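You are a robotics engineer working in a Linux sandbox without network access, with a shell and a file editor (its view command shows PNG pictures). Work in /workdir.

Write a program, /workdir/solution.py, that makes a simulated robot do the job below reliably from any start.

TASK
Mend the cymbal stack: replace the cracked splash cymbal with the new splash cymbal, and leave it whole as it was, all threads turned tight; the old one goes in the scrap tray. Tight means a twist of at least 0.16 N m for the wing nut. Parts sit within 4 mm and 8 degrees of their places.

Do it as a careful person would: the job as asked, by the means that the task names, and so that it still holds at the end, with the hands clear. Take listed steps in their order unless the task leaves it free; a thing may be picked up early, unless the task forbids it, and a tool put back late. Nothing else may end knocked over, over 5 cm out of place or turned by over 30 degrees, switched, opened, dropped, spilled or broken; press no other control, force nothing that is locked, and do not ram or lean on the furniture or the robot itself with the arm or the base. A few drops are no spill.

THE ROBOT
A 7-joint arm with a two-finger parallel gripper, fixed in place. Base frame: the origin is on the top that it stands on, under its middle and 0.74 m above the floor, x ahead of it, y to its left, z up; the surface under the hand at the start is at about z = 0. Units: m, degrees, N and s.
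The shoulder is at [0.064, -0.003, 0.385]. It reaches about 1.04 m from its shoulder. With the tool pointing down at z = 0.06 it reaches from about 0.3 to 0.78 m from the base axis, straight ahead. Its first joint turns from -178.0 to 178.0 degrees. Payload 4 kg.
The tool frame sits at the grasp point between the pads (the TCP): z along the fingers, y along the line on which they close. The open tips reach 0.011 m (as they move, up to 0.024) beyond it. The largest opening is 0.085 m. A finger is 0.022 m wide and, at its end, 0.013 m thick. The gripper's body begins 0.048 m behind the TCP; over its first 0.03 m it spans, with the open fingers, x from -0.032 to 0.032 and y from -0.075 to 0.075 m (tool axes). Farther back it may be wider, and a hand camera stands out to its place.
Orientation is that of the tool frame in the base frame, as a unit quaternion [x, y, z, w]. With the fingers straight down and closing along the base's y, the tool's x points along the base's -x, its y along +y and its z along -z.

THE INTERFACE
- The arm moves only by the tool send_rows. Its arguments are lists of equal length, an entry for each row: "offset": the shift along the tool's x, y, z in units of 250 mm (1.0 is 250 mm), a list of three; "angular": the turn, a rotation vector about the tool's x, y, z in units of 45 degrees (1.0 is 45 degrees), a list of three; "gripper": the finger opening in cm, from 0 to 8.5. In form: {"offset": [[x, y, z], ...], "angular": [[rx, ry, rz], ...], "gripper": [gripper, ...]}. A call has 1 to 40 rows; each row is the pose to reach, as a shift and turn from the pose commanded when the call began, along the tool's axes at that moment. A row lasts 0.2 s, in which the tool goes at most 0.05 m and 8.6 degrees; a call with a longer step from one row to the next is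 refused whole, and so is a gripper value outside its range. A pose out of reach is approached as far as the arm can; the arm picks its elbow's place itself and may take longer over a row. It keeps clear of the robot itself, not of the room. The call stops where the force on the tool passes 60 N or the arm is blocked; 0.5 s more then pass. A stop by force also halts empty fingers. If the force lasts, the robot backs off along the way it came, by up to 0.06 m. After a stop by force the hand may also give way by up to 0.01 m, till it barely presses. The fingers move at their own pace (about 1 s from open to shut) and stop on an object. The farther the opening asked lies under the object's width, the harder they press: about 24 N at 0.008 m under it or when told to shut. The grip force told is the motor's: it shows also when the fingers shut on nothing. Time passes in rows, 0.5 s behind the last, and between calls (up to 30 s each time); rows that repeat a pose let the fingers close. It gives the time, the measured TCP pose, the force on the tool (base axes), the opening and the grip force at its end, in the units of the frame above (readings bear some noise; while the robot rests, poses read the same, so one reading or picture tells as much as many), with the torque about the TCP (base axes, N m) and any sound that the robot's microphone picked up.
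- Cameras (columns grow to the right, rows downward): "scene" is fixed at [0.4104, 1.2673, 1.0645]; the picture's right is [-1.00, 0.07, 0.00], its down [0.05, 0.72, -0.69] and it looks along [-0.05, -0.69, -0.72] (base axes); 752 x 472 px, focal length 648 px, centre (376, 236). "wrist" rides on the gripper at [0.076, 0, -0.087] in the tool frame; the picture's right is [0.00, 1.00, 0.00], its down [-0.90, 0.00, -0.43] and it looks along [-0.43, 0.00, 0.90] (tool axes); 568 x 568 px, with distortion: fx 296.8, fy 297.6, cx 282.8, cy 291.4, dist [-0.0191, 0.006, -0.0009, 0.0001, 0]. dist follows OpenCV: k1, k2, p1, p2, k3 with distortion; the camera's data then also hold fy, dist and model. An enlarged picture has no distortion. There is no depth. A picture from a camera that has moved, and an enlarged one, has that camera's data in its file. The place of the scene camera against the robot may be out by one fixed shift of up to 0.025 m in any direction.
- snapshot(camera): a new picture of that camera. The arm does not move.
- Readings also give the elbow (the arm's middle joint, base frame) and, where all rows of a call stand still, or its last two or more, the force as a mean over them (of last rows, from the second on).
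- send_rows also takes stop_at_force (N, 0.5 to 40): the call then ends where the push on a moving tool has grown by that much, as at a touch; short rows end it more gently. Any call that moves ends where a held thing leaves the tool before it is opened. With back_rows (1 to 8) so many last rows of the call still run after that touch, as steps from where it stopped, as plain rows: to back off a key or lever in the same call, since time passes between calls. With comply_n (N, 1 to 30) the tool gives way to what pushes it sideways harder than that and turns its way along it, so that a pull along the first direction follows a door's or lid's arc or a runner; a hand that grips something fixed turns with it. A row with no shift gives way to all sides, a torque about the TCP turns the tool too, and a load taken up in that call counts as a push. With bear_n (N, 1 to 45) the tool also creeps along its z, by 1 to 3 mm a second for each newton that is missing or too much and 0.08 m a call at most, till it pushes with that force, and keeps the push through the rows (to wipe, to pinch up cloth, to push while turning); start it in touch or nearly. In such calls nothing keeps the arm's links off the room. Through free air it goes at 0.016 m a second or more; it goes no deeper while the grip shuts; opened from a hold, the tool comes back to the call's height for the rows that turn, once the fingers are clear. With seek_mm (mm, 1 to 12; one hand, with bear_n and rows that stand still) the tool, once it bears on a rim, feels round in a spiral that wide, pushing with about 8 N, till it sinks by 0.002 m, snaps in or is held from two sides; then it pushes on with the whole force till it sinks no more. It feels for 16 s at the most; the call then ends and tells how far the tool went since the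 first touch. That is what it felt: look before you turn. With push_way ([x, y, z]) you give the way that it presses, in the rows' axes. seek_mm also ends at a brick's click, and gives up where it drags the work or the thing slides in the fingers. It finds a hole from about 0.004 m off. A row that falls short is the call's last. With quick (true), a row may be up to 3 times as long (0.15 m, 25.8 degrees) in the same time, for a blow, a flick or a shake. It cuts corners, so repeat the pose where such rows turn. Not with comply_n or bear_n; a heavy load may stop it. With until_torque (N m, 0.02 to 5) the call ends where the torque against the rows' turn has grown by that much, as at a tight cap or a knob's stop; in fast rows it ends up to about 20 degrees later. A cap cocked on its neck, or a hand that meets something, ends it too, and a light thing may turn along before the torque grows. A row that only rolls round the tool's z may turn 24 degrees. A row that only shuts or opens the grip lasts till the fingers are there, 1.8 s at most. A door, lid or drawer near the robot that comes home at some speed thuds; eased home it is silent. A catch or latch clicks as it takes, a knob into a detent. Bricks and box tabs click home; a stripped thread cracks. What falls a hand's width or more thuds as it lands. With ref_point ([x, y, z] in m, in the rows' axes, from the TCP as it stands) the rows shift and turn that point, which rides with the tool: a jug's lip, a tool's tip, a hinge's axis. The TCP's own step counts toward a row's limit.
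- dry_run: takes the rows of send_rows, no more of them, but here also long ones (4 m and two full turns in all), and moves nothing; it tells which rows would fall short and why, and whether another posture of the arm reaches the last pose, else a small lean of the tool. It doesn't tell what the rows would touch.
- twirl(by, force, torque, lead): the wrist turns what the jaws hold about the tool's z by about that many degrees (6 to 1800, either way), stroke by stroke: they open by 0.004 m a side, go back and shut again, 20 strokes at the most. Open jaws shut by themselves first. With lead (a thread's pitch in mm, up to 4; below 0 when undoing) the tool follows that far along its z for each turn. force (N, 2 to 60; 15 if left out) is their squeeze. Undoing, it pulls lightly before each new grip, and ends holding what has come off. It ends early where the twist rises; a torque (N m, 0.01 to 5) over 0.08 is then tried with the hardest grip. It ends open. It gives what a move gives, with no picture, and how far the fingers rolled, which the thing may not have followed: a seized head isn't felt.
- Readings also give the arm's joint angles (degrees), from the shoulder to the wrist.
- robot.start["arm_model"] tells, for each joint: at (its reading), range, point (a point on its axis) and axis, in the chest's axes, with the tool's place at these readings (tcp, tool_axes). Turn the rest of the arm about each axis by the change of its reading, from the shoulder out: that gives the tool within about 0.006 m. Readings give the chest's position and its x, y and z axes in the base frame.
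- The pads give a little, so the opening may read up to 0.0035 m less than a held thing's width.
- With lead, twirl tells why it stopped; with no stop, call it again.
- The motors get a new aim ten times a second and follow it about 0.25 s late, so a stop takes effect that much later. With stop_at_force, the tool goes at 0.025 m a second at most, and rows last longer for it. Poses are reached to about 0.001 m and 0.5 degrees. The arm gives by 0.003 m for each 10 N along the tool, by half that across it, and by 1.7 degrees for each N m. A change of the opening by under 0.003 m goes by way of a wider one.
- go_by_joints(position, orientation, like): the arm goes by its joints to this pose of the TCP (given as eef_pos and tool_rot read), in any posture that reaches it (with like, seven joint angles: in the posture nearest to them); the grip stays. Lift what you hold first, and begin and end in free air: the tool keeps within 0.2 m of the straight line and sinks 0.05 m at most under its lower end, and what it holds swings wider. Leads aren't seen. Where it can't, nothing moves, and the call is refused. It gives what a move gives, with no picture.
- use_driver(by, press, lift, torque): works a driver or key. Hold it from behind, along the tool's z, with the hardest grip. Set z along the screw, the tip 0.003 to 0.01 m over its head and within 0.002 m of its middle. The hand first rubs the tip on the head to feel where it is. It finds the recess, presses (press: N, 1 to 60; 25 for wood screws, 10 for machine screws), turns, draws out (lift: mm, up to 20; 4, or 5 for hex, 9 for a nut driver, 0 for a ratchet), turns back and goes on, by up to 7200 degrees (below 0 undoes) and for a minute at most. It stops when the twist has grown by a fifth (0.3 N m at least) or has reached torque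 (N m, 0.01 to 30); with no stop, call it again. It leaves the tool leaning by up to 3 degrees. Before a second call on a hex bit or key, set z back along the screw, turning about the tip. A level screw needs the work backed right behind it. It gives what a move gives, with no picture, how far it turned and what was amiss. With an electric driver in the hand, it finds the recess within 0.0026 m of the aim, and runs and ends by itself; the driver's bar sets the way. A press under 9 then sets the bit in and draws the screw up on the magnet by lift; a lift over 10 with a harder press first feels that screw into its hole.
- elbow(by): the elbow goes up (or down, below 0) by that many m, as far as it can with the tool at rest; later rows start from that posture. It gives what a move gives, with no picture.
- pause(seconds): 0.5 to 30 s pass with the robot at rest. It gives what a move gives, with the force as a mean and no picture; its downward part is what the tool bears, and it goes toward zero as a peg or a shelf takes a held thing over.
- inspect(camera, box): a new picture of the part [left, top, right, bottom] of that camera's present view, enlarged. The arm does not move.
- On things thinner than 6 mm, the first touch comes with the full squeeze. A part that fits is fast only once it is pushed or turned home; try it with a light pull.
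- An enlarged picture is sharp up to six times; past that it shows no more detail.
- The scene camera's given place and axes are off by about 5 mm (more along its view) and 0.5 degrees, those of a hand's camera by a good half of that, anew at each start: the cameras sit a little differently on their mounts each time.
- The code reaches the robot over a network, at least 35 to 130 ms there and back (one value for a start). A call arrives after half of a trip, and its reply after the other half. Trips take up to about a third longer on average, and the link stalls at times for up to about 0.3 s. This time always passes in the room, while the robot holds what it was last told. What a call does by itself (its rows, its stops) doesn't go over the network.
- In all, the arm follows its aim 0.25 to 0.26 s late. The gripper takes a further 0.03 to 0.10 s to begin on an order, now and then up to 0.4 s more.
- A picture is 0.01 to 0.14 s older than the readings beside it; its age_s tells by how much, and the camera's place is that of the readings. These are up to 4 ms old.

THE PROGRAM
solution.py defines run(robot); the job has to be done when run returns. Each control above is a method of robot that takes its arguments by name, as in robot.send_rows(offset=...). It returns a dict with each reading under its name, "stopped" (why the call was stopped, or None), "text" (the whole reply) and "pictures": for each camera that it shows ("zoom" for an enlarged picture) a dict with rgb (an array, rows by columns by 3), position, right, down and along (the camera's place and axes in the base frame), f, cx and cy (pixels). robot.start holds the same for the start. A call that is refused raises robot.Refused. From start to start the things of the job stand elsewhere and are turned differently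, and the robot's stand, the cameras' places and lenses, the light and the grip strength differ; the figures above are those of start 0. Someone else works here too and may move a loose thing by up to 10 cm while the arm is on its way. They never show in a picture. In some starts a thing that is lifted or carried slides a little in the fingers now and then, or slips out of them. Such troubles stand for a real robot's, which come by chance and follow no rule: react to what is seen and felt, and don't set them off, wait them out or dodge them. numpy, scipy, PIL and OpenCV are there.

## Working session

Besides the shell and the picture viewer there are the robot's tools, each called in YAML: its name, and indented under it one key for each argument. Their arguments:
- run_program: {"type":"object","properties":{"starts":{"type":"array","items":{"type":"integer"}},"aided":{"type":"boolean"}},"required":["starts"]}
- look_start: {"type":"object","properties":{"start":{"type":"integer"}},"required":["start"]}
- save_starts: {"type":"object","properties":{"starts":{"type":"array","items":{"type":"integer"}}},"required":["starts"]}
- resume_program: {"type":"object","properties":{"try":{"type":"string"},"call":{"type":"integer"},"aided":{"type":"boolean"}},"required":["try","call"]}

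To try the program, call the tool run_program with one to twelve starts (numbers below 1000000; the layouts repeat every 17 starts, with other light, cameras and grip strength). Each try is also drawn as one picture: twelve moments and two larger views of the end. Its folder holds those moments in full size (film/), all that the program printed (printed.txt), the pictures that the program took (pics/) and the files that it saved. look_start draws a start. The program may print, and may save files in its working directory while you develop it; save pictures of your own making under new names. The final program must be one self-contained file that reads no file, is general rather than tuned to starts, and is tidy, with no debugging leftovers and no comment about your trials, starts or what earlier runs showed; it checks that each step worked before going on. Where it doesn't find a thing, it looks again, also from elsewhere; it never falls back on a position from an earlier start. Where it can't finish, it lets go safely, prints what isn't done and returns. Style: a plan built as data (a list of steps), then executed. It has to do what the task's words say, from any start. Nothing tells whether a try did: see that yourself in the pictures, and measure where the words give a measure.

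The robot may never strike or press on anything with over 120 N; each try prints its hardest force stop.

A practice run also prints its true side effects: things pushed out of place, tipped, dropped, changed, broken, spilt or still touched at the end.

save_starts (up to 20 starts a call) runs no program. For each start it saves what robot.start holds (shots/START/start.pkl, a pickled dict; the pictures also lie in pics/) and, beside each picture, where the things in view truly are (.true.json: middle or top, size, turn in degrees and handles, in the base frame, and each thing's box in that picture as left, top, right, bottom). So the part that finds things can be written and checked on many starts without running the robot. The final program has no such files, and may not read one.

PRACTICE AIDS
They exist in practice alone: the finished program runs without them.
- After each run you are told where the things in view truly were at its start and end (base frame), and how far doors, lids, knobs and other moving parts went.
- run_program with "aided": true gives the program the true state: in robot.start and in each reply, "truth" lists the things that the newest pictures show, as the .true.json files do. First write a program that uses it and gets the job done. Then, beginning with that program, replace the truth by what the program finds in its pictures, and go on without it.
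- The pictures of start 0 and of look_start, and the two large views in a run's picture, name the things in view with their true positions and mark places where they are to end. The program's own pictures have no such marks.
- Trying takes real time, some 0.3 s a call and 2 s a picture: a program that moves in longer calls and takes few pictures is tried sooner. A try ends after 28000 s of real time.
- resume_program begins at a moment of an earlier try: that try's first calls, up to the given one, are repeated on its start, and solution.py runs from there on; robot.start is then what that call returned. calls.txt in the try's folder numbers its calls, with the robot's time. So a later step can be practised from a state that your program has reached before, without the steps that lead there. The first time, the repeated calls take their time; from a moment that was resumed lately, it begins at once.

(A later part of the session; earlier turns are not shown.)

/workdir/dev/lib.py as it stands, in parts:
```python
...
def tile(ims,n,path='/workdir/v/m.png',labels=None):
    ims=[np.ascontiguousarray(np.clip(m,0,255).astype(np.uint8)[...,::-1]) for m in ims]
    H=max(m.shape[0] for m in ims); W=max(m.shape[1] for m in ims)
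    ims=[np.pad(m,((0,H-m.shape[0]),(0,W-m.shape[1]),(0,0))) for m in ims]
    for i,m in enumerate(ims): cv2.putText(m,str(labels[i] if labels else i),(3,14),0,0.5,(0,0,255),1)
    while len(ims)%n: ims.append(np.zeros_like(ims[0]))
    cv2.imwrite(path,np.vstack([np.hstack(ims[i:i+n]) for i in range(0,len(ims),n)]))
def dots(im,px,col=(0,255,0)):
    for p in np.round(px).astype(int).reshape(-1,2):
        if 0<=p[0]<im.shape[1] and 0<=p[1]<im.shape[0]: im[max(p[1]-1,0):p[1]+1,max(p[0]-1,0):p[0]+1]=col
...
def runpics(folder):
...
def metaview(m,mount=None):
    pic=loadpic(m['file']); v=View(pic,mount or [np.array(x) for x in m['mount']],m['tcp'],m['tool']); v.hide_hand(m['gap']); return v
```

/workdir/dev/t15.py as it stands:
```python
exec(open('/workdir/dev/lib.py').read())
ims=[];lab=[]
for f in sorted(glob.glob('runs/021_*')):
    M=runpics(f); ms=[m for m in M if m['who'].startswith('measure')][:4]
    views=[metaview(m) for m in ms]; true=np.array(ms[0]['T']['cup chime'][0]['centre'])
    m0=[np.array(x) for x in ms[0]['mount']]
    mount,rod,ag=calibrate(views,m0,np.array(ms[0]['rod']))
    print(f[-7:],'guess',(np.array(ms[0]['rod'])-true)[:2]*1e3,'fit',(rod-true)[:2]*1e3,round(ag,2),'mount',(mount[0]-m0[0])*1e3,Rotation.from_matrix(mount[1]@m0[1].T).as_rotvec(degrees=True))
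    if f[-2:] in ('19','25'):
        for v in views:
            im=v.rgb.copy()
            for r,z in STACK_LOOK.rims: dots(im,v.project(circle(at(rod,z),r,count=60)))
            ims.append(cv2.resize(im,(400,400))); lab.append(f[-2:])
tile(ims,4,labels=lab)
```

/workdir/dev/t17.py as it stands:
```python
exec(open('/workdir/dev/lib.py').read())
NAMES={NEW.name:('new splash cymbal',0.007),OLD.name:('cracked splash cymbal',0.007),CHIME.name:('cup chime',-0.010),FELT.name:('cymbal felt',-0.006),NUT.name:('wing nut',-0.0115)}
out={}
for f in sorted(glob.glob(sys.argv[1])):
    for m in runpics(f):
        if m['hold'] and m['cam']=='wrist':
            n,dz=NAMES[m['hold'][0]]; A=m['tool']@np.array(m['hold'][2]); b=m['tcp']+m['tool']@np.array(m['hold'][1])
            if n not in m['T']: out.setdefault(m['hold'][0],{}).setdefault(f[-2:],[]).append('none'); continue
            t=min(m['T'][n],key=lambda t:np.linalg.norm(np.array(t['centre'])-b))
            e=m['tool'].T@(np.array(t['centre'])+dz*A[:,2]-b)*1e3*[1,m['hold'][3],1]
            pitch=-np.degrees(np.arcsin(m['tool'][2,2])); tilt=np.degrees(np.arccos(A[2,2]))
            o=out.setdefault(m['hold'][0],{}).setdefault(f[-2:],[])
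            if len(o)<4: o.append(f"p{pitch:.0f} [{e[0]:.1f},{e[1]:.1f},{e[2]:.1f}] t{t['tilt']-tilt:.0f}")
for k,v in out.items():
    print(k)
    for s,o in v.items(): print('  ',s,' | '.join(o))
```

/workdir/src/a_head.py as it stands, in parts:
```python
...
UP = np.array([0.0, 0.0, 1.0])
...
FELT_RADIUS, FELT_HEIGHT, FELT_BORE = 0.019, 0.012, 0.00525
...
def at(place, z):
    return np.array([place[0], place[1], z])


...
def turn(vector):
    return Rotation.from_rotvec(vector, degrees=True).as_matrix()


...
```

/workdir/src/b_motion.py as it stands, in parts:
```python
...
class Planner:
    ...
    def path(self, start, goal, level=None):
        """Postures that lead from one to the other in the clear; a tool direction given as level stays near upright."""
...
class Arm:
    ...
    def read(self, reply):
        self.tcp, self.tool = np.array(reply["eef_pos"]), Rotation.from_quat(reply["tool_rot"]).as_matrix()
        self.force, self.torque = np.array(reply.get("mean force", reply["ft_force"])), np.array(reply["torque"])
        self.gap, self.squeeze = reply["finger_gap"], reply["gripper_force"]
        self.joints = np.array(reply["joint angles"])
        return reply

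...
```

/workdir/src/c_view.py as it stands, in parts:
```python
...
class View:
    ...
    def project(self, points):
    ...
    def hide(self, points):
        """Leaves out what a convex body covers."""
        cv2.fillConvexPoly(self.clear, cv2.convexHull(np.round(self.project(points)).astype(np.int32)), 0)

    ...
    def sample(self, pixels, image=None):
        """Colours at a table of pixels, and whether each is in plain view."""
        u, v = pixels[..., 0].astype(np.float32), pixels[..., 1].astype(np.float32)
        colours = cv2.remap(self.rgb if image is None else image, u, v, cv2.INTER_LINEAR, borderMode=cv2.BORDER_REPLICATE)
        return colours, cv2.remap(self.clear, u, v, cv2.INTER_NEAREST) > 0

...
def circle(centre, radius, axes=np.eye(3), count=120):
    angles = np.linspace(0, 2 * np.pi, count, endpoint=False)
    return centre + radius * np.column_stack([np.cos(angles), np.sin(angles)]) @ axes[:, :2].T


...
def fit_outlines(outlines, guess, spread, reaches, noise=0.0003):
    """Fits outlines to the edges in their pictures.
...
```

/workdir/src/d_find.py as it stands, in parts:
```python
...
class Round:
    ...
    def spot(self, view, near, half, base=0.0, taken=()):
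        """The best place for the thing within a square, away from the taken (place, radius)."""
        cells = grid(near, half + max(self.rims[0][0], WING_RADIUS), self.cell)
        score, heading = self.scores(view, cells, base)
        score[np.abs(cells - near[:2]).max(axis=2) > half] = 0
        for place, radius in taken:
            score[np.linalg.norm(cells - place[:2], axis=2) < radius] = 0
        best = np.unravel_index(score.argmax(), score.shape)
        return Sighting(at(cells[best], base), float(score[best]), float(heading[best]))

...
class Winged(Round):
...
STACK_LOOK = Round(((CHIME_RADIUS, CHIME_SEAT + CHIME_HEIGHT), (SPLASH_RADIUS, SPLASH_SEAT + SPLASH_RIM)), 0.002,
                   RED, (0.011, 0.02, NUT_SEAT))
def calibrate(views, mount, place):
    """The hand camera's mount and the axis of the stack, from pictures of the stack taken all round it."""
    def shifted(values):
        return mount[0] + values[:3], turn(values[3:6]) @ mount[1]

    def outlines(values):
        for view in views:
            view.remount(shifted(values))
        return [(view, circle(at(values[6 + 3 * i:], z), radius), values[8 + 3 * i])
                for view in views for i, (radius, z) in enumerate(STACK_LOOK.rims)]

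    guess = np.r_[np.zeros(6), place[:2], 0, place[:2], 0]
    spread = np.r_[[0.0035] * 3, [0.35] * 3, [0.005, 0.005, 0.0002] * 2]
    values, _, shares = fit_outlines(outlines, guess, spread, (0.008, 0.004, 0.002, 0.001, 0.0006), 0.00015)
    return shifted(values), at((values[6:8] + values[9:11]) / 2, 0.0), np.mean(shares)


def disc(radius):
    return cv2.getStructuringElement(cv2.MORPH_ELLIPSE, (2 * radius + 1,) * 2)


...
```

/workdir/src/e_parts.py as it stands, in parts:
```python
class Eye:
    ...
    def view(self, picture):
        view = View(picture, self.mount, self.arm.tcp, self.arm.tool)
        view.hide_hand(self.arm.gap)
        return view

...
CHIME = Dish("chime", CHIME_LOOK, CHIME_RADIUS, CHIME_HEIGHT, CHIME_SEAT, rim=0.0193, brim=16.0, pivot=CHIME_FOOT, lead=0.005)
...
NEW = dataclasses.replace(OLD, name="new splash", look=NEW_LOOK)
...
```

View /workdir/v/m.png

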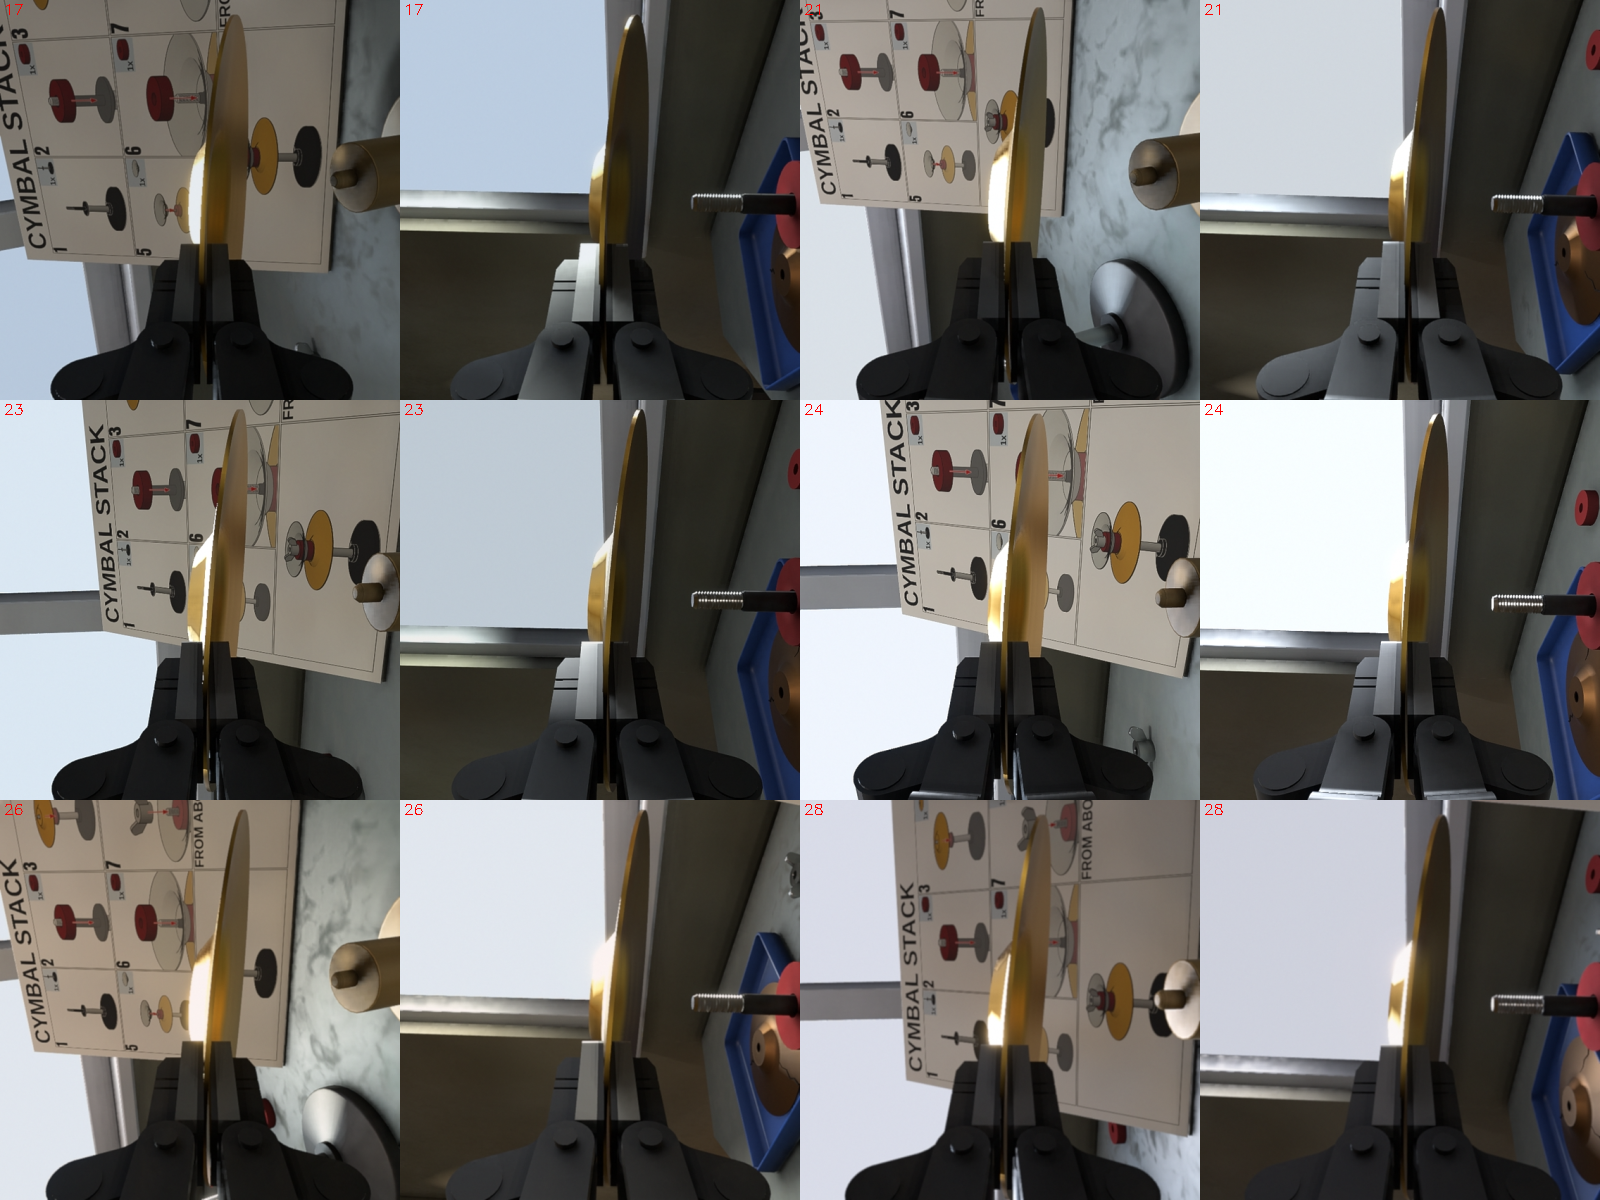

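```bash
cd /workdir && for s in 17 25 26 23 27; do echo == $s; grep -B5 "does not seat" runs/021_start$s/trace.txt | grep -E "sink" | sed -E 's/stopped in row ([0-9]+): the (force|torque).*/STOP\1/; s/, /,/g' | cut -c1-130; done; echo; grep -m2 "STOP\|stopped" runs/021_start23/trace.txt | cut -c1-400; python3 dev/t17.py 'runs/021_*' | grep -A12 -E "^(chime|new)"
```

```text
== 17
194 363 stack>wrapped>thread>sink>shift>move [289.6,412.7,135.1] h-19 F[-3.3,0.0,0.1] T-0.05 g1.9/23 
195 364 stack>sink>shift>move [289.4,412.5,121.4] h-19 F[-2.4,0.8,0.4] T0.01 g1.9/24 STOP5
236 412 stack>wrapped>thread>sink>shift>move [288.8,411.5,134.5] h-19 F[-1.1,0.4,-1.5] T0.0 g1.9/23 
237 413 stack>sink>shift>move [289.4,412.0,124.2] h-19 F[-0.2,0.1,-1.3] T-0.01 g1.9/23 STOP5
== 25
211 422 stack>wrapped>thread>sink>shift>move [502.5,88.3,135.6] h-68 F[0.7,-0.2,-2.2] T0.01 g2.3/36 
212 424 stack>sink>shift>move [502.6,88.8,123.6] h-67 F[-0.2,1.1,-0.1] T0.03 g2.3/36 STOP5
222 435 stack>wrapped>thread>sink>shift>move [502.5,88.4,135.3] h-70 F[0.2,-0.5,-1.7] T0.01 g2.3/37 
223 437 stack>sink>shift>move [503.1,88.7,123.2] h-67 F[0.8,0.1,0.2] T0.01 g2.3/36 STOP5
230 446 stack>wrapped>thread>sink>shift>move [502.4,88.2,134.5] h-71 F[1.1,0.8,-1.6] T-0.01 g2.3/37 
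231 447 stack>sink>shift>move [502.2,88.0,122.8] h-69 F[-0.7,-0.5,-0.7] T0.03 g2.3/36 STOP5
== 26
201 380 stack>wrapped>thread>sink>shift>move [289.6,412.0,135.9] h-18 F[0.1,0.5,-1.8] T-0.03 g2.0/22 
202 382 stack>sink>shift>move [289.6,411.8,122.3] h-18 F[-0.4,1.3,0.1] T0.04 g2.0/21 STOP6
238 423 stack>wrapped>thread>sink>shift>move [290.8,413.9,134.7] h-21 F[-0.2,0.3,-2.1] T0.03 g2.0/22 
239 424 stack>sink>shift>move [291.0,413.9,130.8] h-21 F[-0.7,0.7,-1.8] T0.0 g2.0/22 STOP3
279 470 stack>wrapped>thread>sink>shift>move [289.6,411.9,137.0] h-16 F[1.0,0.4,-1.8] T0.0 g2.0/22 
280 472 stack>sink>shift>move [289.8,413.2,120.6] h-16 F[-1.6,1.4,-0.4] T0.02 g2.0/21 STOP7
== 23
236 430 stack>wrapped>thread>sink>shift>move [431.2,-314.7,163.5] h48 F[-0.6,-0.2,-1.2] T-0.03 g1.7/29 
237 431 stack>sink>shift>move [432.1,-315.3,150.4] h48 F[1.0,0.6,0.7] T-0.01 g1.7/29 STOP4
== 27
267 455 stack>wrapped>thread>sink>shift>move [177.1,447.8,163.8] h-20 F[-1.1,-1.0,-1.3] T0.11 g1.9/36 
268 457 stack>sink>shift>move [176.9,448.0,149.6] h-20 F[-0.3,-0.2,-1.0] T0.01 g1.9/36 STOP4

94 197 park>sink>shift>move [289.5, -511.2, 27.8] h-90 F[-0.4, 0.4, -0.3] T-0.02 g20.5/35 stopped in row 10: the force on the tool changed by as much as was asked; the commanded pose now lies on the r
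113 229 park>sink>shift>move [576.9, -366.1, 52.2] h74 F[0.3, -0.7, 0.4] T0.01 g2.6/30 stopped in row 6: the force on the tool changed by as much as was asked; the commanded pose now lies on the ro
chime
   17 p16 [0.1,0.0,0.2] t-0 | p40 [0.3,-0.4,1.1] t0 | p16 [-0.1,-0.0,1.7] t-0
   18 p16 [-0.3,-0.5,0.6] t-0
   21 p16 [0.0,-0.9,-0.4] t-0 | p40 [0.5,0.1,0.8] t-0 | p16 [-0.3,-1.0,1.4] t1
   23 p16 [-0.6,-0.9,1.6] t-0 | p40 [-0.4,-0.1,1.4] t-0 | p16 [-0.6,-0.1,0.8] t-0 | p16 [-0.8,0.1,1.1] t-0
   24 p16 [-0.1,-0.4,1.5] t-0 | p40 [-1.2,-0.2,1.1] t-0 | p16 [-1.6,0.0,0.8] t1
   25 p16 [1.0,-0.7,0.2] t1
   26 p16 [-0.2,-0.1,1.7] t-0
   27 p16 [-0.2,-0.2,0.1] t1 | p40 [2.8,-0.7,-3.7] t-0 | p16 [3.0,-0.5,-3.5] t1 | p16 [2.9,0.2,-3.2] t1
   28 p16 [-0.3,0.2,-0.4] t1 | p40 [1.2,-0.9,1.0] t-0 | p16 [0.7,-0.0,1.2] t1
   30 p16 [1.0,-0.2,0.9] t1
   31 p16 [1.1,0.2,0.8] t1 | p40 [-0.1,0.6,1.0] t-0 | p16 [-0.4,-0.4,1.0] t-0
middle felt
--
new splash
   17 p21 [-0.6,-0.4,4.5] t0 | p-3 [-0.3,0.3,5.3] t0 | p-3 [-0.6,-0.0,4.4] t0 | p-3 [-0.6,0.2,5.1] t0
   21 p21 [1.3,0.3,3.9] t-1 | p-3 [1.8,0.1,3.7] t-1
   23 p3 [0.5,0.7,0.6] t0 | p-3 [0.2,-0.0,0.6] t-0
   24 p3 [0.4,1.0,-0.4] t0 | p-3 [-0.0,0.2,-0.5] t0
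   25 p3 [-0.6,0.4,-2.8] t-1 | p-3 [-1.1,0.7,-2.6] t-0 | p-3 [-1.6,0.7,-2.4] t-1 | p-3 [-1.4,0.2,-2.0] t-1
   26 p21 [-0.3,0.2,4.6] t0 | p-3 [0.1,-0.4,4.4] t1 | p-3 [0.0,0.1,4.0] t0 | p-3 [-0.6,-0.4,4.0] t1
   27 p3 [-0.3,0.7,0.3] t-1 | p-3 [0.4,-0.0,0.7] t0
   28 p3 [-0.9,-0.3,0.1] t0 | p-3 [-1.0,0.1,-0.2] t1
   31 p9 [1.1,-0.2,-0.5] t1 | p3 [0.6,-0.2,-0.2] t0/workdir/dev/t17.py:11: RuntimeWarning: invalid value encountered in arccos
  pitch=-np.degrees(np.arcsin(m['tool'][2,2])); tilt=np.degrees(np.arccos(A[2,2]))
/workdir/dev/t17.py:11: RuntimeWarning: invalid value encountered in arcsin
  pitch=-np.degrees(np.arcsin(m['tool'][2,2])); tilt=np.degrees(np.arccos(A[2,2]))
```

```bash
cd /workdir && python3 - <<'E'
import re
p='src/d_find.py'; s=open(p).read()
old=s[s.index("    guess = np.r_[np.zeros(6), place[:2], 0, place[:2], 0]"):s.index("def disc(radius)")]
new='''    seen = np.concatenate([STACK_LOOK.spot(view, place, 0.024).place[:2] for view in views])
    rough = np.linalg.lstsq(np.vstack([np.c_[np.eye(2), -view.tool[:2, :2]] for view in views]), seen, rcond=None)[0]
    guess = np.r_[rough[2:], np.zeros(4), rough[:2], 0, rough[:2], 0]
    spread = np.r_[[0.0035] * 3, [0.35] * 3, [0.005, 0.005, 0.0002] * 2]
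    values, _, shares = fit_outlines(outlines, guess, spread, (0.005, 0.003, 0.002, 0.001, 0.0006), 0.00015)
    return shifted(values), at((values[6:8] + values[9:11]) / 2, 0.0), np.mean(shares)


'''
open(p,'w').write(s.replace(old,new))
E
time python3 dev/t15.py; python3 - <<'E'
import sys; sys.path.insert(0,'/workdir/dev')
from lib import *
ims=[]
for s in (21,23,24,27):
    meta=runpics(f'/workdir/runs/021_start{s}'); m=meta[-1]; v=metaview(m); rod=np.array(m['rod'])
    print(m['who'],STACK_LOOK.spot(v,rod,0.004))
    im=v.rgb*(0.5+0.5*v.clear[...,None])
    for r,z in STACK_LOOK.rims: dots(im,v.project(circle(at(rod,z),r,count=60)))
    ims.append(cv2.resize(im,(400,400)))
tile(ims,4)
E
```

```text
start17 guess [ 1.3 -4.1] fit [-0.33 -0.05] 0.83 mount [ 6.1   1.43 -0.57] [-0.02 -0.17  0.21]
start18 guess [-1.2 -2.9] fit [0.13 0.52] 0.84 mount [-4.45 -0.16  2.73] [-0.01  0.07 -0.11]
start19 guess [ 5.6 -2.1] fit [-0.4  -0.21] 0.82 mount [ 5.98 -3.01  0.47] [ 0.   -0.12  0.25]
start21 guess [1.9 2.2] fit [-0.32 -0.28] 0.83 mount [ 2.19 -3.01 -1.51] [-0.1  -0.17 -0.23]
start23 guess [1.9 0.4] fit [-0.02  0.51] 0.83 mount [ 2.25 -0.8   2.44] [-0.21 -0.23  0.45]
start24 guess [2.9 2.1] fit [ 0.54 -0.32] 0.85 mount [ 1.82  1.58 -5.06] [0.07 0.4  0.16]
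start25 guess [-4.7  0.6] fit [ 0.   -0.04] 0.81 mount [-0.37  2.05 -3.19] [-0.44  0.03  0.3 ]
start26 guess [0.6 2.1] fit [-0.48 -0.12] 0.8 mount [-1.35 -0.73  6.65] [ 0.21 -0.09 -0.18]
start27 guess [ 2.9 -2.1] fit [ 0.06 -0.17] 0.83 mount [1.89 0.04 4.72] [-0.13  0.03 -0.06]
start28 guess [1.5 2.3] fit [0.   0.22] 0.84 mount [1.1  0.3  3.09] [ 0.12  0.08 -0.1 ]
start30 guess [ 0.6 -1.3] fit [-0.47 -0.18] 0.85 mount [ 3.17 -1.03 -1.69] [ 0.04 -0.15  0.12]
start31 guess [-1.2 -0.7] fit [0.21 0.69] 0.86 mount [ 2.04 -0.18 -4.93] [-0.17  0.01  0.02]
check>look_down>look Sighting(place=array([0.36, 0.39, 0.  ]), score=0.49222224950790405, heading=0.0)
check>look_down>look Sighting(place=array([ 0.39, -0.36,  0.  ]), score=0.49245330691337585, heading=0.0)
check>look_down>look Sighting(place=array([ 0.35, -0.33,  0.  ]), score=0.4995192885398865, heading=0.0)
check>look_down>look Sighting(place=array([0.12, 0.47, 0.  ]), score=0.5062246918678284, heading=0.0)
real	0m8.033s
user	0m7.796s
sys	0m0.287s
```

View /workdir/v/m.png

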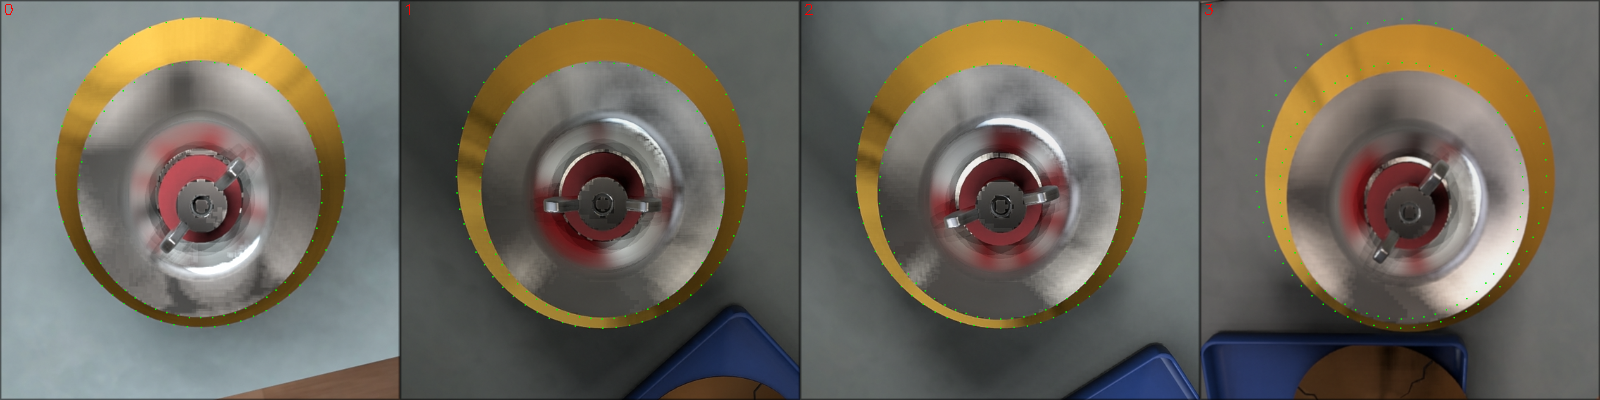

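```bash
cd /workdir && sed -i 's/cells = grid(near, half + max(self.rims\[0\]\[0\], WING_RADIUS), self.cell)/cells = grid(near, half + max(max(self.rims)[0], WING_RADIUS) + 3 * self.cell, self.cell)/' src/d_find.py && python3 - <<'E'
import sys; sys.path.insert(0,'/workdir/dev')
from lib import *
ims=[]
# rectify to the upright plane through the axis, across the line of sight
for s,name,k,dz in ((23,'new splash',1,0.007),(27,'new splash',1,0.007),(21,'chime',-1,-0.010),(31,'chime',-1,-0.010)):
    meta=runpics(f'/workdir/runs/021_start{s}')
    m=[m for m in meta if m['hold'] and m['hold'][0]==name and m['cam']=='zoom'][k]; v=metaview(m)
    A=m['tool']@np.array(m['hold'][2]); t=m['T']['new splash cymbal' if name!='chime' else 'cup chime'][0]
    b=np.array(t['centre'])+dz*A[:,2]
    side=np.cross(A[:,2],b-v.place); side/=np.linalg.norm(side)
    if side@m['tool'][:,0]<0: side=-side
    u,w=np.meshgrid(np.arange(-30,90,0.15),np.arange(26,-24,-0.15))
    im=v.sample(v.project(b+(u[...,None]*side+w[...,None]*A[:,2])*1e-3))[0].copy()
    for x in range(-30,90,10):
        for z in range(-20,26,5): dots(im,np.array([(x+30)/0.15,(26-z)/0.15]),(255,0,0) if x==0 or z==0 else (0,255,0))
    ims.append(im); print((v.place-b)@A*1e3)
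tile(ims,2)
E
```

```text
[ 79.13 154.13 -28.59]
[171.28  -3.09 -28.56]
[-100.58  135.64   45.37]
[-100.79  137.75   47.16]
```

View /workdir/v/m.png

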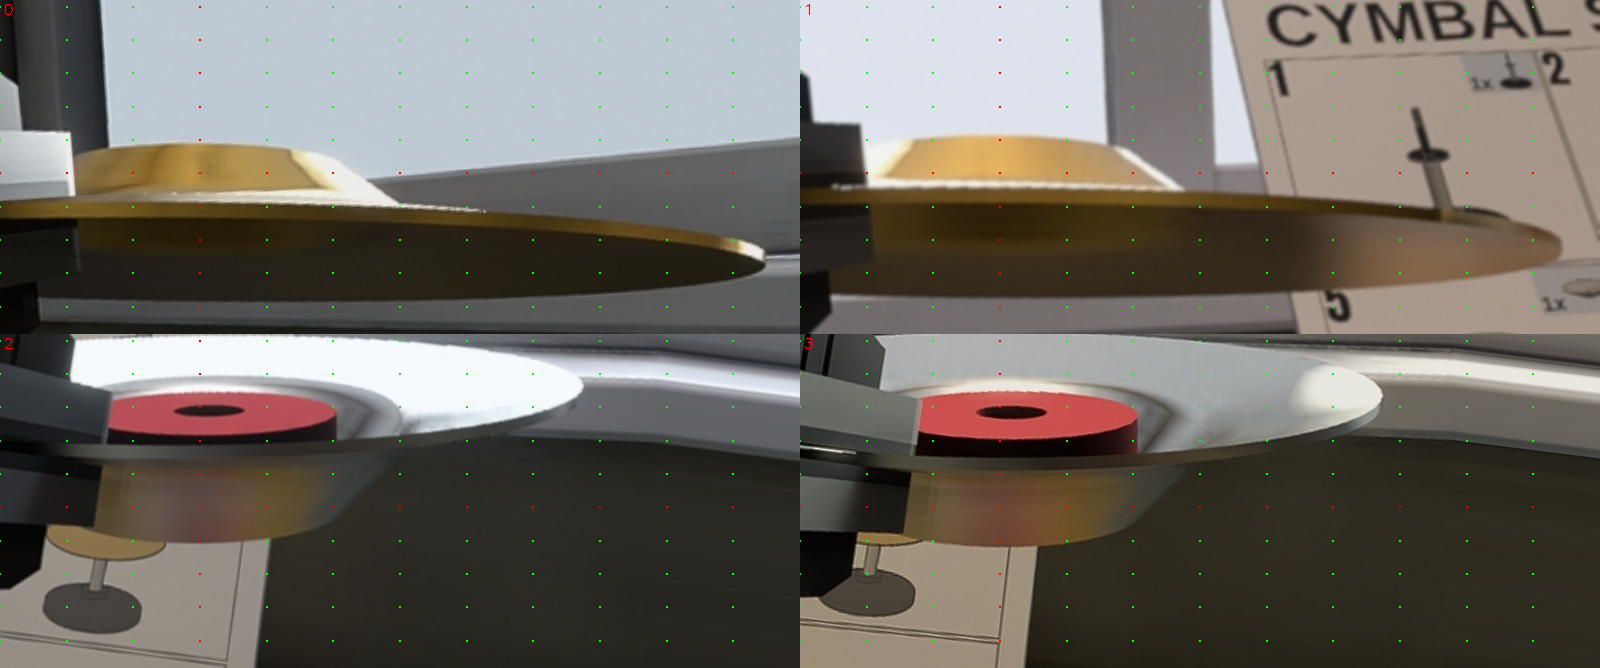

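```bash
cd /workdir && cat > dev/t18.py <<'E'
import sys,copy; sys.path.insert(0,'/workdir/dev')
from lib import *
def hull(view, points, count=200):
    order = cv2.convexHull(view.project(points).astype(np.float32), returnPoints=False)[:, 0]
    corners = points[np.r_[order, order[0]]]
    along = np.r_[0, np.cumsum(np.linalg.norm(np.diff(corners, axis=0), axis=1))]
    return np.column_stack([np.interp(np.linspace(0, along[-1], count, endpoint=False), along, c) for c in corners.T])
PROF={NEW.name:[((0.076,-0.0155),(0.076,-0.014)),((0.0205,0.0015),(0.0305,-0.006))],CHIME.name:[((0.054,0.0185),(0.054,0.020)),((0.0205,0),(0.030,0.012))]}
def fit(view,prof,place,axes,pivot,frame,spread,starts):
    def pose(v):
        R=turn(frame@v[3:6]); return pivot+R@(place-pivot)+frame@v[:3], R@axes
    best=None
    for st in starts:
        g=np.r_[st,0,0,0]
        for reaches in ((0.004,0.002),(0.0012,0.0007)):
            p,A=pose(g)
            H=[(hull(view,p+np.vstack([circle(z*UP,r) for r,z in rings])@A.T,n)-p)@A for rings,n in zip(prof,(240,100))]
            v2=copy.copy(view); v2.clear=view.clear.copy(); v2.hide(p+(H[0]*[1.02,1.02,1])@A.T); v2.clear=cv2.erode(v2.clear,disc(3))
            def outl(v):
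                p,A=pose(v); return [(w,p+h@A.T,0.0) for w,h in zip((view,v2),H)]
            g,sd,sh=fit_outlines(outl,g,spread,reaches,0.0002)
        if best is None or sum(sh)>sum(best[2]): best=g,sd,sh,outl(g)
    return (*pose(best[0]),*best)
def fit_felt(view,p,A):
    def outl(v): return [(view,circle(p+A@np.r_[v[:2],0.0135+v[2]],r,A),0.0) for r in (FELT_RADIUS,FELT_BORE)]
    v,sd,sh=fit_outlines(outl,np.zeros(3),np.array([0.002,0.002,0.00005]),(0.002,0.001,0.0006),0.00015)
    return v,sd,sh,outl(v)
if __name__=='__main__':
  name={'new':NEW.name,'chime':CHIME.name}[sys.argv[1]]; ims=[];lab=[]
  for f in sorted(glob.glob('/workdir/runs/021_*')):
    for m in [m for m in runpics(f) if m['hold'] and m['hold'][0]==name and m['cam']=='zoom'][:3]:
        v=metaview(m); T=m['tool']; A=T@np.array(m['hold'][2]); b=m['tcp']+T@np.array(m['hold'][1]); t0=time.time()
        p,A2,g,sd,sh,o=fit(v,PROF[name],b,A,m['tcp'],T,np.array([0.006,0.0006,0.005,1.2,0.3,1.2]),[(x,0,0) for x in (0,-0.005,0.005)])
        t=m['T']['new splash cymbal' if name!='chime' else 'cup chime'][0]; tb=np.array(t['centre'])+(0.007 if name!='chime' else -0.01)*A[:,2]
        S=np.array([1,m['hold'][3],1])*1e3; line=f"{f[-2:]} true {(tb-b)@T*S} err {(p-tb)@T*S} rot {g[3:]} sd {sd[[0,2]]*1e3} sh {np.array(sh)} {time.time()-t0:.1f}s"
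        if name=='chime':
            fv,fsd,fsh,fo=fit_felt(v,p,A2); o=o+fo
            tf=min(m['T']['cymbal felt'],key=lambda t:np.linalg.norm(np.array(t['centre'])-b)); d=np.array(tf['centre'])-np.array(t['centre'])+0.0025*A[:,2]
            line=line[:-28]+f" felt {(A2@np.r_[fv[:2],0]@T*S)[[0,2]]} true {(d@T*S)[[0,2]]} {np.array(fsh)}"
        print(line)
        im=v.rgb.copy()
        for w,pts,_ in o:
            px=w.project(pts); dots(im,px[w.sample(px[None])[1][0]][::2])
        ims.append(im[:400,170:400]); lab.append(f[-2:])
  tile(ims[:21],7,labels=lab)
E
python3 dev/t18.py new
```

```text
17 true [-0.62 -0.38  4.45] err [-0.28  0.91  0.16] rot [ 0.17 -0.01 -0.85] sd [0.44 2.4 ] sh [0.95 0.73] 0.2s
17 true [-0.32  0.33  5.25] err [ 0.82 -0.31 -3.98] rot [ 0.65 -0.02 -0.65] sd [0.59 1.76] sh [0.73 0.73] 0.1s
17 true [-0.64 -0.01  4.44] err [ 0.09  0.33 -0.8 ] rot [ 0.22 -0.02 -0.93] sd [0.57 2.59] sh [0.85 0.73] 0.1s
21 true [1.27 0.33 3.88] err [0.01 0.37 0.99] rot [ 0.34  0.   -0.25] sd [0.43 1.7 ] sh [1.  0.8] 0.1s
21 true [1.85 0.06 3.71] err [-0.67  0.62  1.36] rot [ 0.31 -0.01 -0.25] sd [0.45 1.97] sh [1.  0.9] 0.1s
23 true [0.47 0.7  0.64] err [-0.03 -0.17  1.63] rot [0.21 0.02 0.73] sd [0.42 1.95] sh [0.97 0.83] 0.1s
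23 true [0.24 0.96 0.69] err [ 0.16 -0.52  2.98] rot [0.18 0.01 0.72] sd [0.43 2.32] sh [0.99 0.7 ] 0.1s
24 true [ 0.39  0.96 -0.4 ] err [-0.5  -0.31  1.42] rot [ 0.31  0.01 -0.27] sd [0.43 2.58] sh [0.96 0.7 ] 0.1s
24 true [-0.02  0.21 -0.45] err [-0.14  0.26  3.94] rot [ 0.23 -0.   -0.32] sd [0.43 2.15] sh [0.99 0.37] 0.1s
25 true [-0.58  0.41 -2.82] err [-0.06 -0.77  4.54] rot [-0.74 -0.01 -1.13] sd [0.55 4.33] sh [0.47 0.07] 0.1s
25 true [-1.07  0.67 -2.56] err [-5.06 -1.64  2.03] rot [-0.74  0.    0.72] sd [1.01 3.84] sh [0.32 0.33] 0.1s
25 true [-1.63  0.65 -2.36] err [-4.43 -1.67  1.9 ] rot [-0.77  0.01  0.74] sd [1.13 3.92] sh [0.34 0.3 ] 0.1s
26 true [-0.32  0.21  4.59] err [0.22 0.28 0.64] rot [0.08 0.01 0.76] sd [0.43 1.88] sh [1.   0.73] 0.1s
26 true [ 0.07 -0.35  4.39] err [-0.21  0.78  1.54] rot [0.04 0.01 0.75] sd [0.43 1.82] sh [1.   0.57] 0.2s
26 true [0.01 0.14 3.98] err [-0.3   0.29  2.13] rot [0.02 0.   0.76] sd [0.43 1.81] sh [0.99 0.53] 0.2s
27 true [-0.29  0.66  0.3 ] err [ 0.06 -0.08  1.95] rot [0.23 0.   0.33] sd [0.43 1.8 ] sh [0.98 0.77] 0.2s
27 true [ 0.36 -0.01  0.65] err [-0.53  0.53  2.64] rot [0.22 0.   0.34] sd [0.43 2.1 ] sh [0.96 0.73] 0.2s
28 true [-0.9  -0.28  0.08] err [0.15 0.62 0.25] rot [-0.03  0.    0.32] sd [0.43 2.11] sh [0.99 0.7 ] 0.1s
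28 true [-0.98  0.05 -0.18] err [0.   0.06 3.5 ] rot [-0.09 -0.01  0.29] sd [0.44 2.27] sh [0.98 0.7 ] 0.1s
31 true [ 1.08 -0.21 -0.48] err [-0.03  0.35 -1.28] rot [-0.07  0.01 -0.19] sd [0.52 2.38] sh [0.67 0.6 ] 0.1s
31 true [ 0.61 -0.23 -0.16] err [-0.05  0.51  2.82] rot [0.12 0.01 0.61] sd [0.45 2.31] sh [0.97 0.7 ] 0.1s
```

View /workdir/v/m.png

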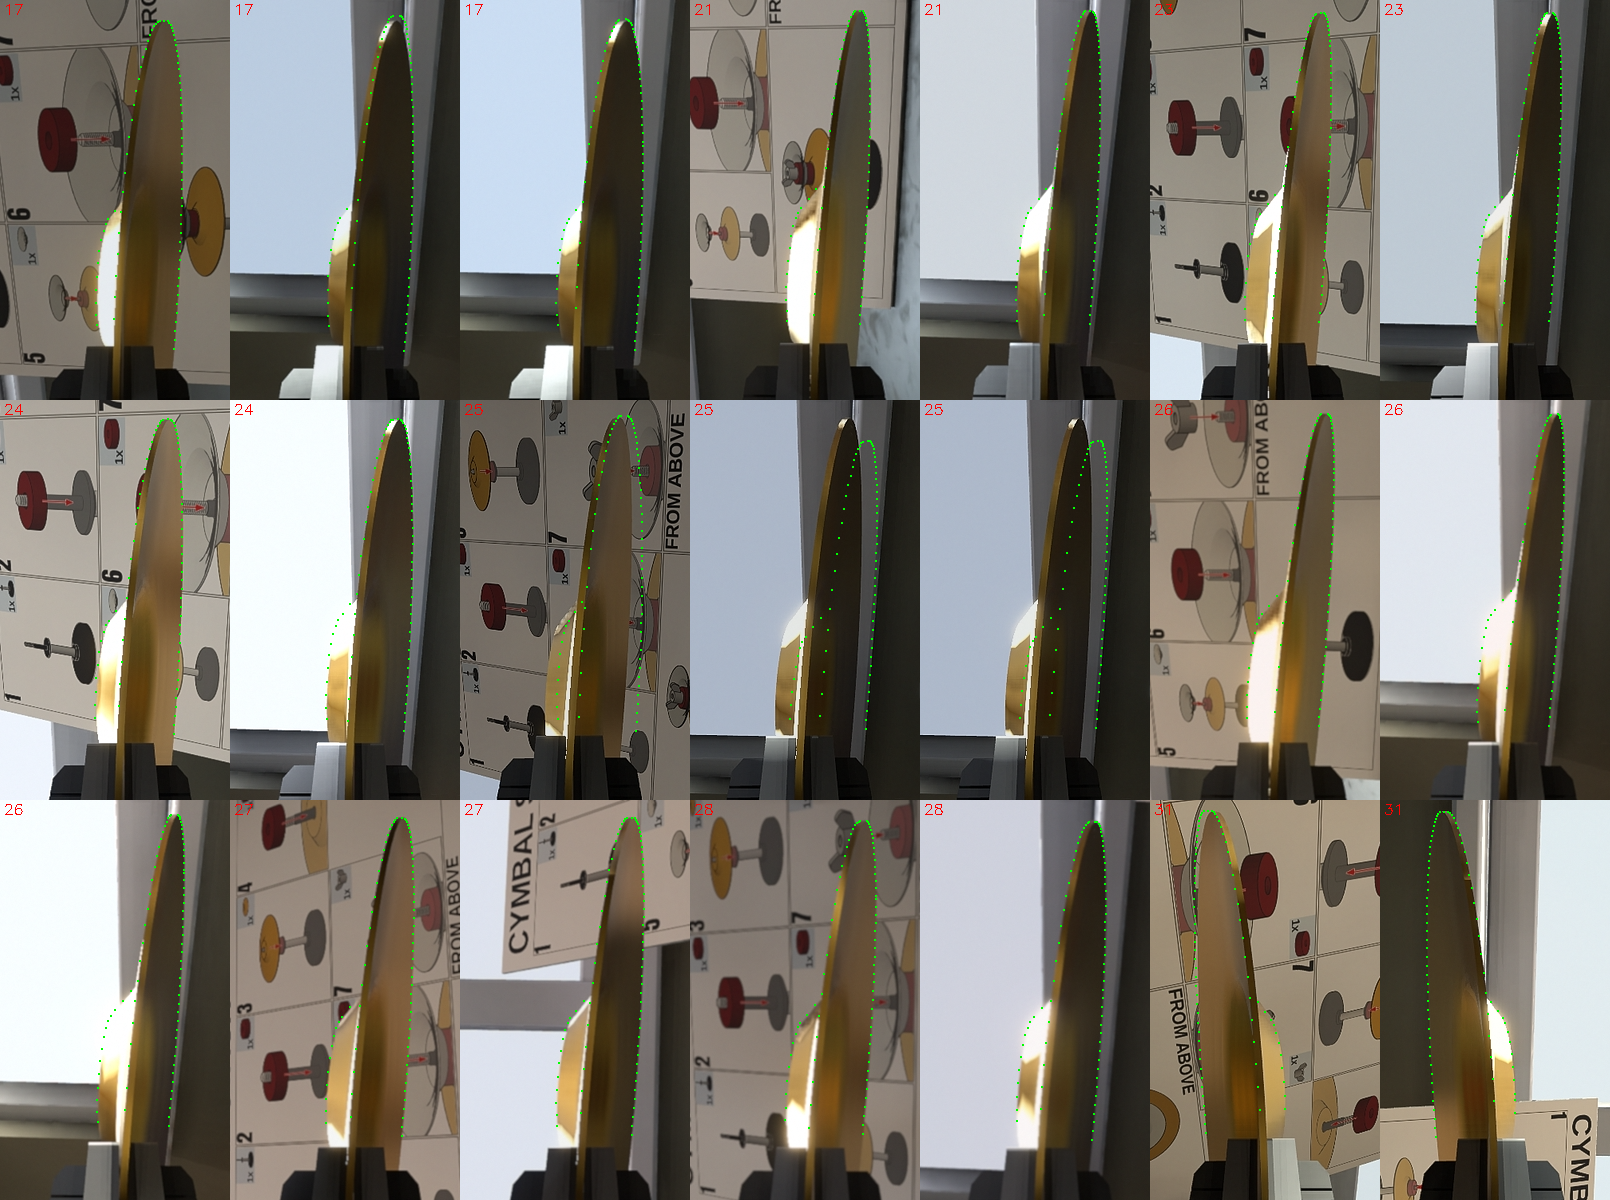

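```bash
cd /workdir && python3 dev/t18.py chime
```

```text
17 true [0.14 0.01 0.22] err [-0.09 -0.5  -4.4 ] rot [-1.11  0.01 -0.24] sd [0. felt [1.55 1.31] true [ 0.01 -0.14] [0.9  0.99]
17 true [-0.59 -0.18  1.33] err [-0.01 -0.06 -3.56] rot [-0.84  0.   -0.24] sd [0. felt [0.71 2.66] true [0.33 1.32] [0.89 1.  ]
17 true [-0.11 -0.01  1.66] err [-0.4  -0.52 -4.66] rot [-1.1   0.   -0.22] sd [0. felt [1.02 2.78] true [-0.52  0.7 ] [0.89 0.98]
18 true [-0.3  -0.52  0.61] err [ 0.01  0.11 -3.91] rot [-0.97  0.01 -0.28] sd [0. felt [1.12 1.28] true [ 0.01 -0.14] [0.89 1.  ]
21 true [ 0.01 -0.86 -0.41] err [0.01 0.87 1.96] rot [-0.05 -0.02  0.33] sd [0. felt [-2.25  2.06] true [-0.52  0.69] [0.99 1.  ]
21 true [ 0.45 -0.63  1.42] err [-0.41  0.4   1.66] rot [0.12 0.   0.93] sd [0. felt [-1.4   3.57] true [0.43 1.29] [0.94 1.  ]
21 true [-0.28 -0.96  1.4 ] err [ 0.49  0.24 -4.7 ] rot [1.22 0.03 1.29] sd [0. felt [1.96 2.46] true [0.52 0.69] [0.99 0.99]
23 true [-0.56 -0.86  1.62] err [-0.02  0.66 -3.94] rot [-0.94  0.   -0.05] sd [0. felt [0.31 1.25] true [-0.   -0.13] [0.97 1.  ]
23 true [-0.39 -0.14  1.45] err [-0.56  0.16  1.81] rot [ 0.03 -0.    0.17] sd [0. felt [-2.41  3.84] true [-0.5   1.26] [0.9 1. ]
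23 true [-0.56 -0.12  0.76] err [-0.12 -0.14 -3.59] rot [-0.98  0.   -0.2 ] sd [0. felt [0.75 2.98] true [0.05 1.22] [0.77 1.  ]
24 true [-0.76 -0.58  0.79] err [ 0.64  0.25 -4.49] rot [-1.    0.02 -0.67] sd [0. felt [1.49 0.55] true [ 0.75 -0.77] [0.93 0.99]
24 true [-1.17 -0.15  1.09] err [-0.37  0.49  1.67] rot [-0.43 -0.03 -0.62] sd [0. felt [-1.38  3.2 ] true [0.65 1.18] [0.96 1.  ]
24 true [-1.59  0.01  0.81] err [ 0.6  -0.03 -3.73] rot [ 0.57 -0.   -0.07] sd [0. felt [1.14 2.61] true [0.08 1.22] [0.99 1.  ]
25 true [ 0.97 -0.75  0.18] err [-0.74 -1.19  3.17] rot [1.52 0.01 0.46] sd [0. felt [ 1.83 -3.96] true [ 1.13 -0.95] [0.63 1.  ]
26 true [-0.22 -0.14  1.71] err [ 0.5  -0.02  1.21] rot [-0.24 -0.01  0.18] sd [0. felt [-1.8   1.69] true [ 0.5  -0.96] [1. 1.]
27 true [-0.25 -0.18  0.14] err [-0.27 -0.24 -3.53] rot [-0.91  0.02 -0.77] sd [0. felt [1.01 1.27] true [ 0.14 -1.09] [0.97 1.  ]
27 true [ 2.48 -0.12 -2.99] err [-0.07  0.02  1.57] rot [-0.16  0.02 -0.68] sd [0. felt [-2.02  4.25] true [0.   1.24] [0.88 1.  ]
27 true [ 2.99 -0.47 -3.51] err [-0.56  0.4   2.5 ] rot [-0.15  0.01 -0.74] sd [0. felt [-1.86  4.06] true [0.59 1.09] [1.   0.97]
28 true [-0.32  0.17 -0.36] err [-1.05 -0.39  2.27] rot [ 0.24 -0.   -0.85] sd [0. felt [-1.2   1.84] true [ 0.   -0.13] [0.88 1.  ]
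28 true [ 1.19 -0.9   0.96] err [-0.77  0.81  1.35] rot [-0.05 -0.01  0.09] sd [0. felt [-1.79  3.57] true [-0.2   1.35] [0.59 1.  ]
28 true [ 0.74 -0.01  1.18] err [-0.2  -0.45  0.51] rot [-0.35 -0.01 -0.02] sd [0. felt [-1.49  3.57] true [0.49 1.14] [0.94 1.  ]
30 true [ 0.11 -0.34  0.4 ] err [0.09 0.12 1.98] rot [-0.38 -0.02  0.31] sd [0. felt [-2.55  1.99] true [ 0.   -0.14] [1. 1.]
31 true [1.12 0.2  0.78] err [-0.62 -0.43  2.45] rot [-0.19 -0.   -0.67] sd [0. felt [-2.32  2.05] true [-0.94 -0.45] [0.95 1.  ]
31 true [0.76 0.26 0.69] err [-1.29 -0.13  2.84] rot [-0.06 -0.02 -0.01] sd [0. felt [-1.    3.61] true [-0.    1.25] [0.93 1.  ]
31 true [-0.38 -0.39  1.03] err [ 0.22  0.09 -3.62] rot [0.96 0.01 0.51] sd [0. felt [1.83 2.73] true [1.02 1.51] [1.   0.99]
```

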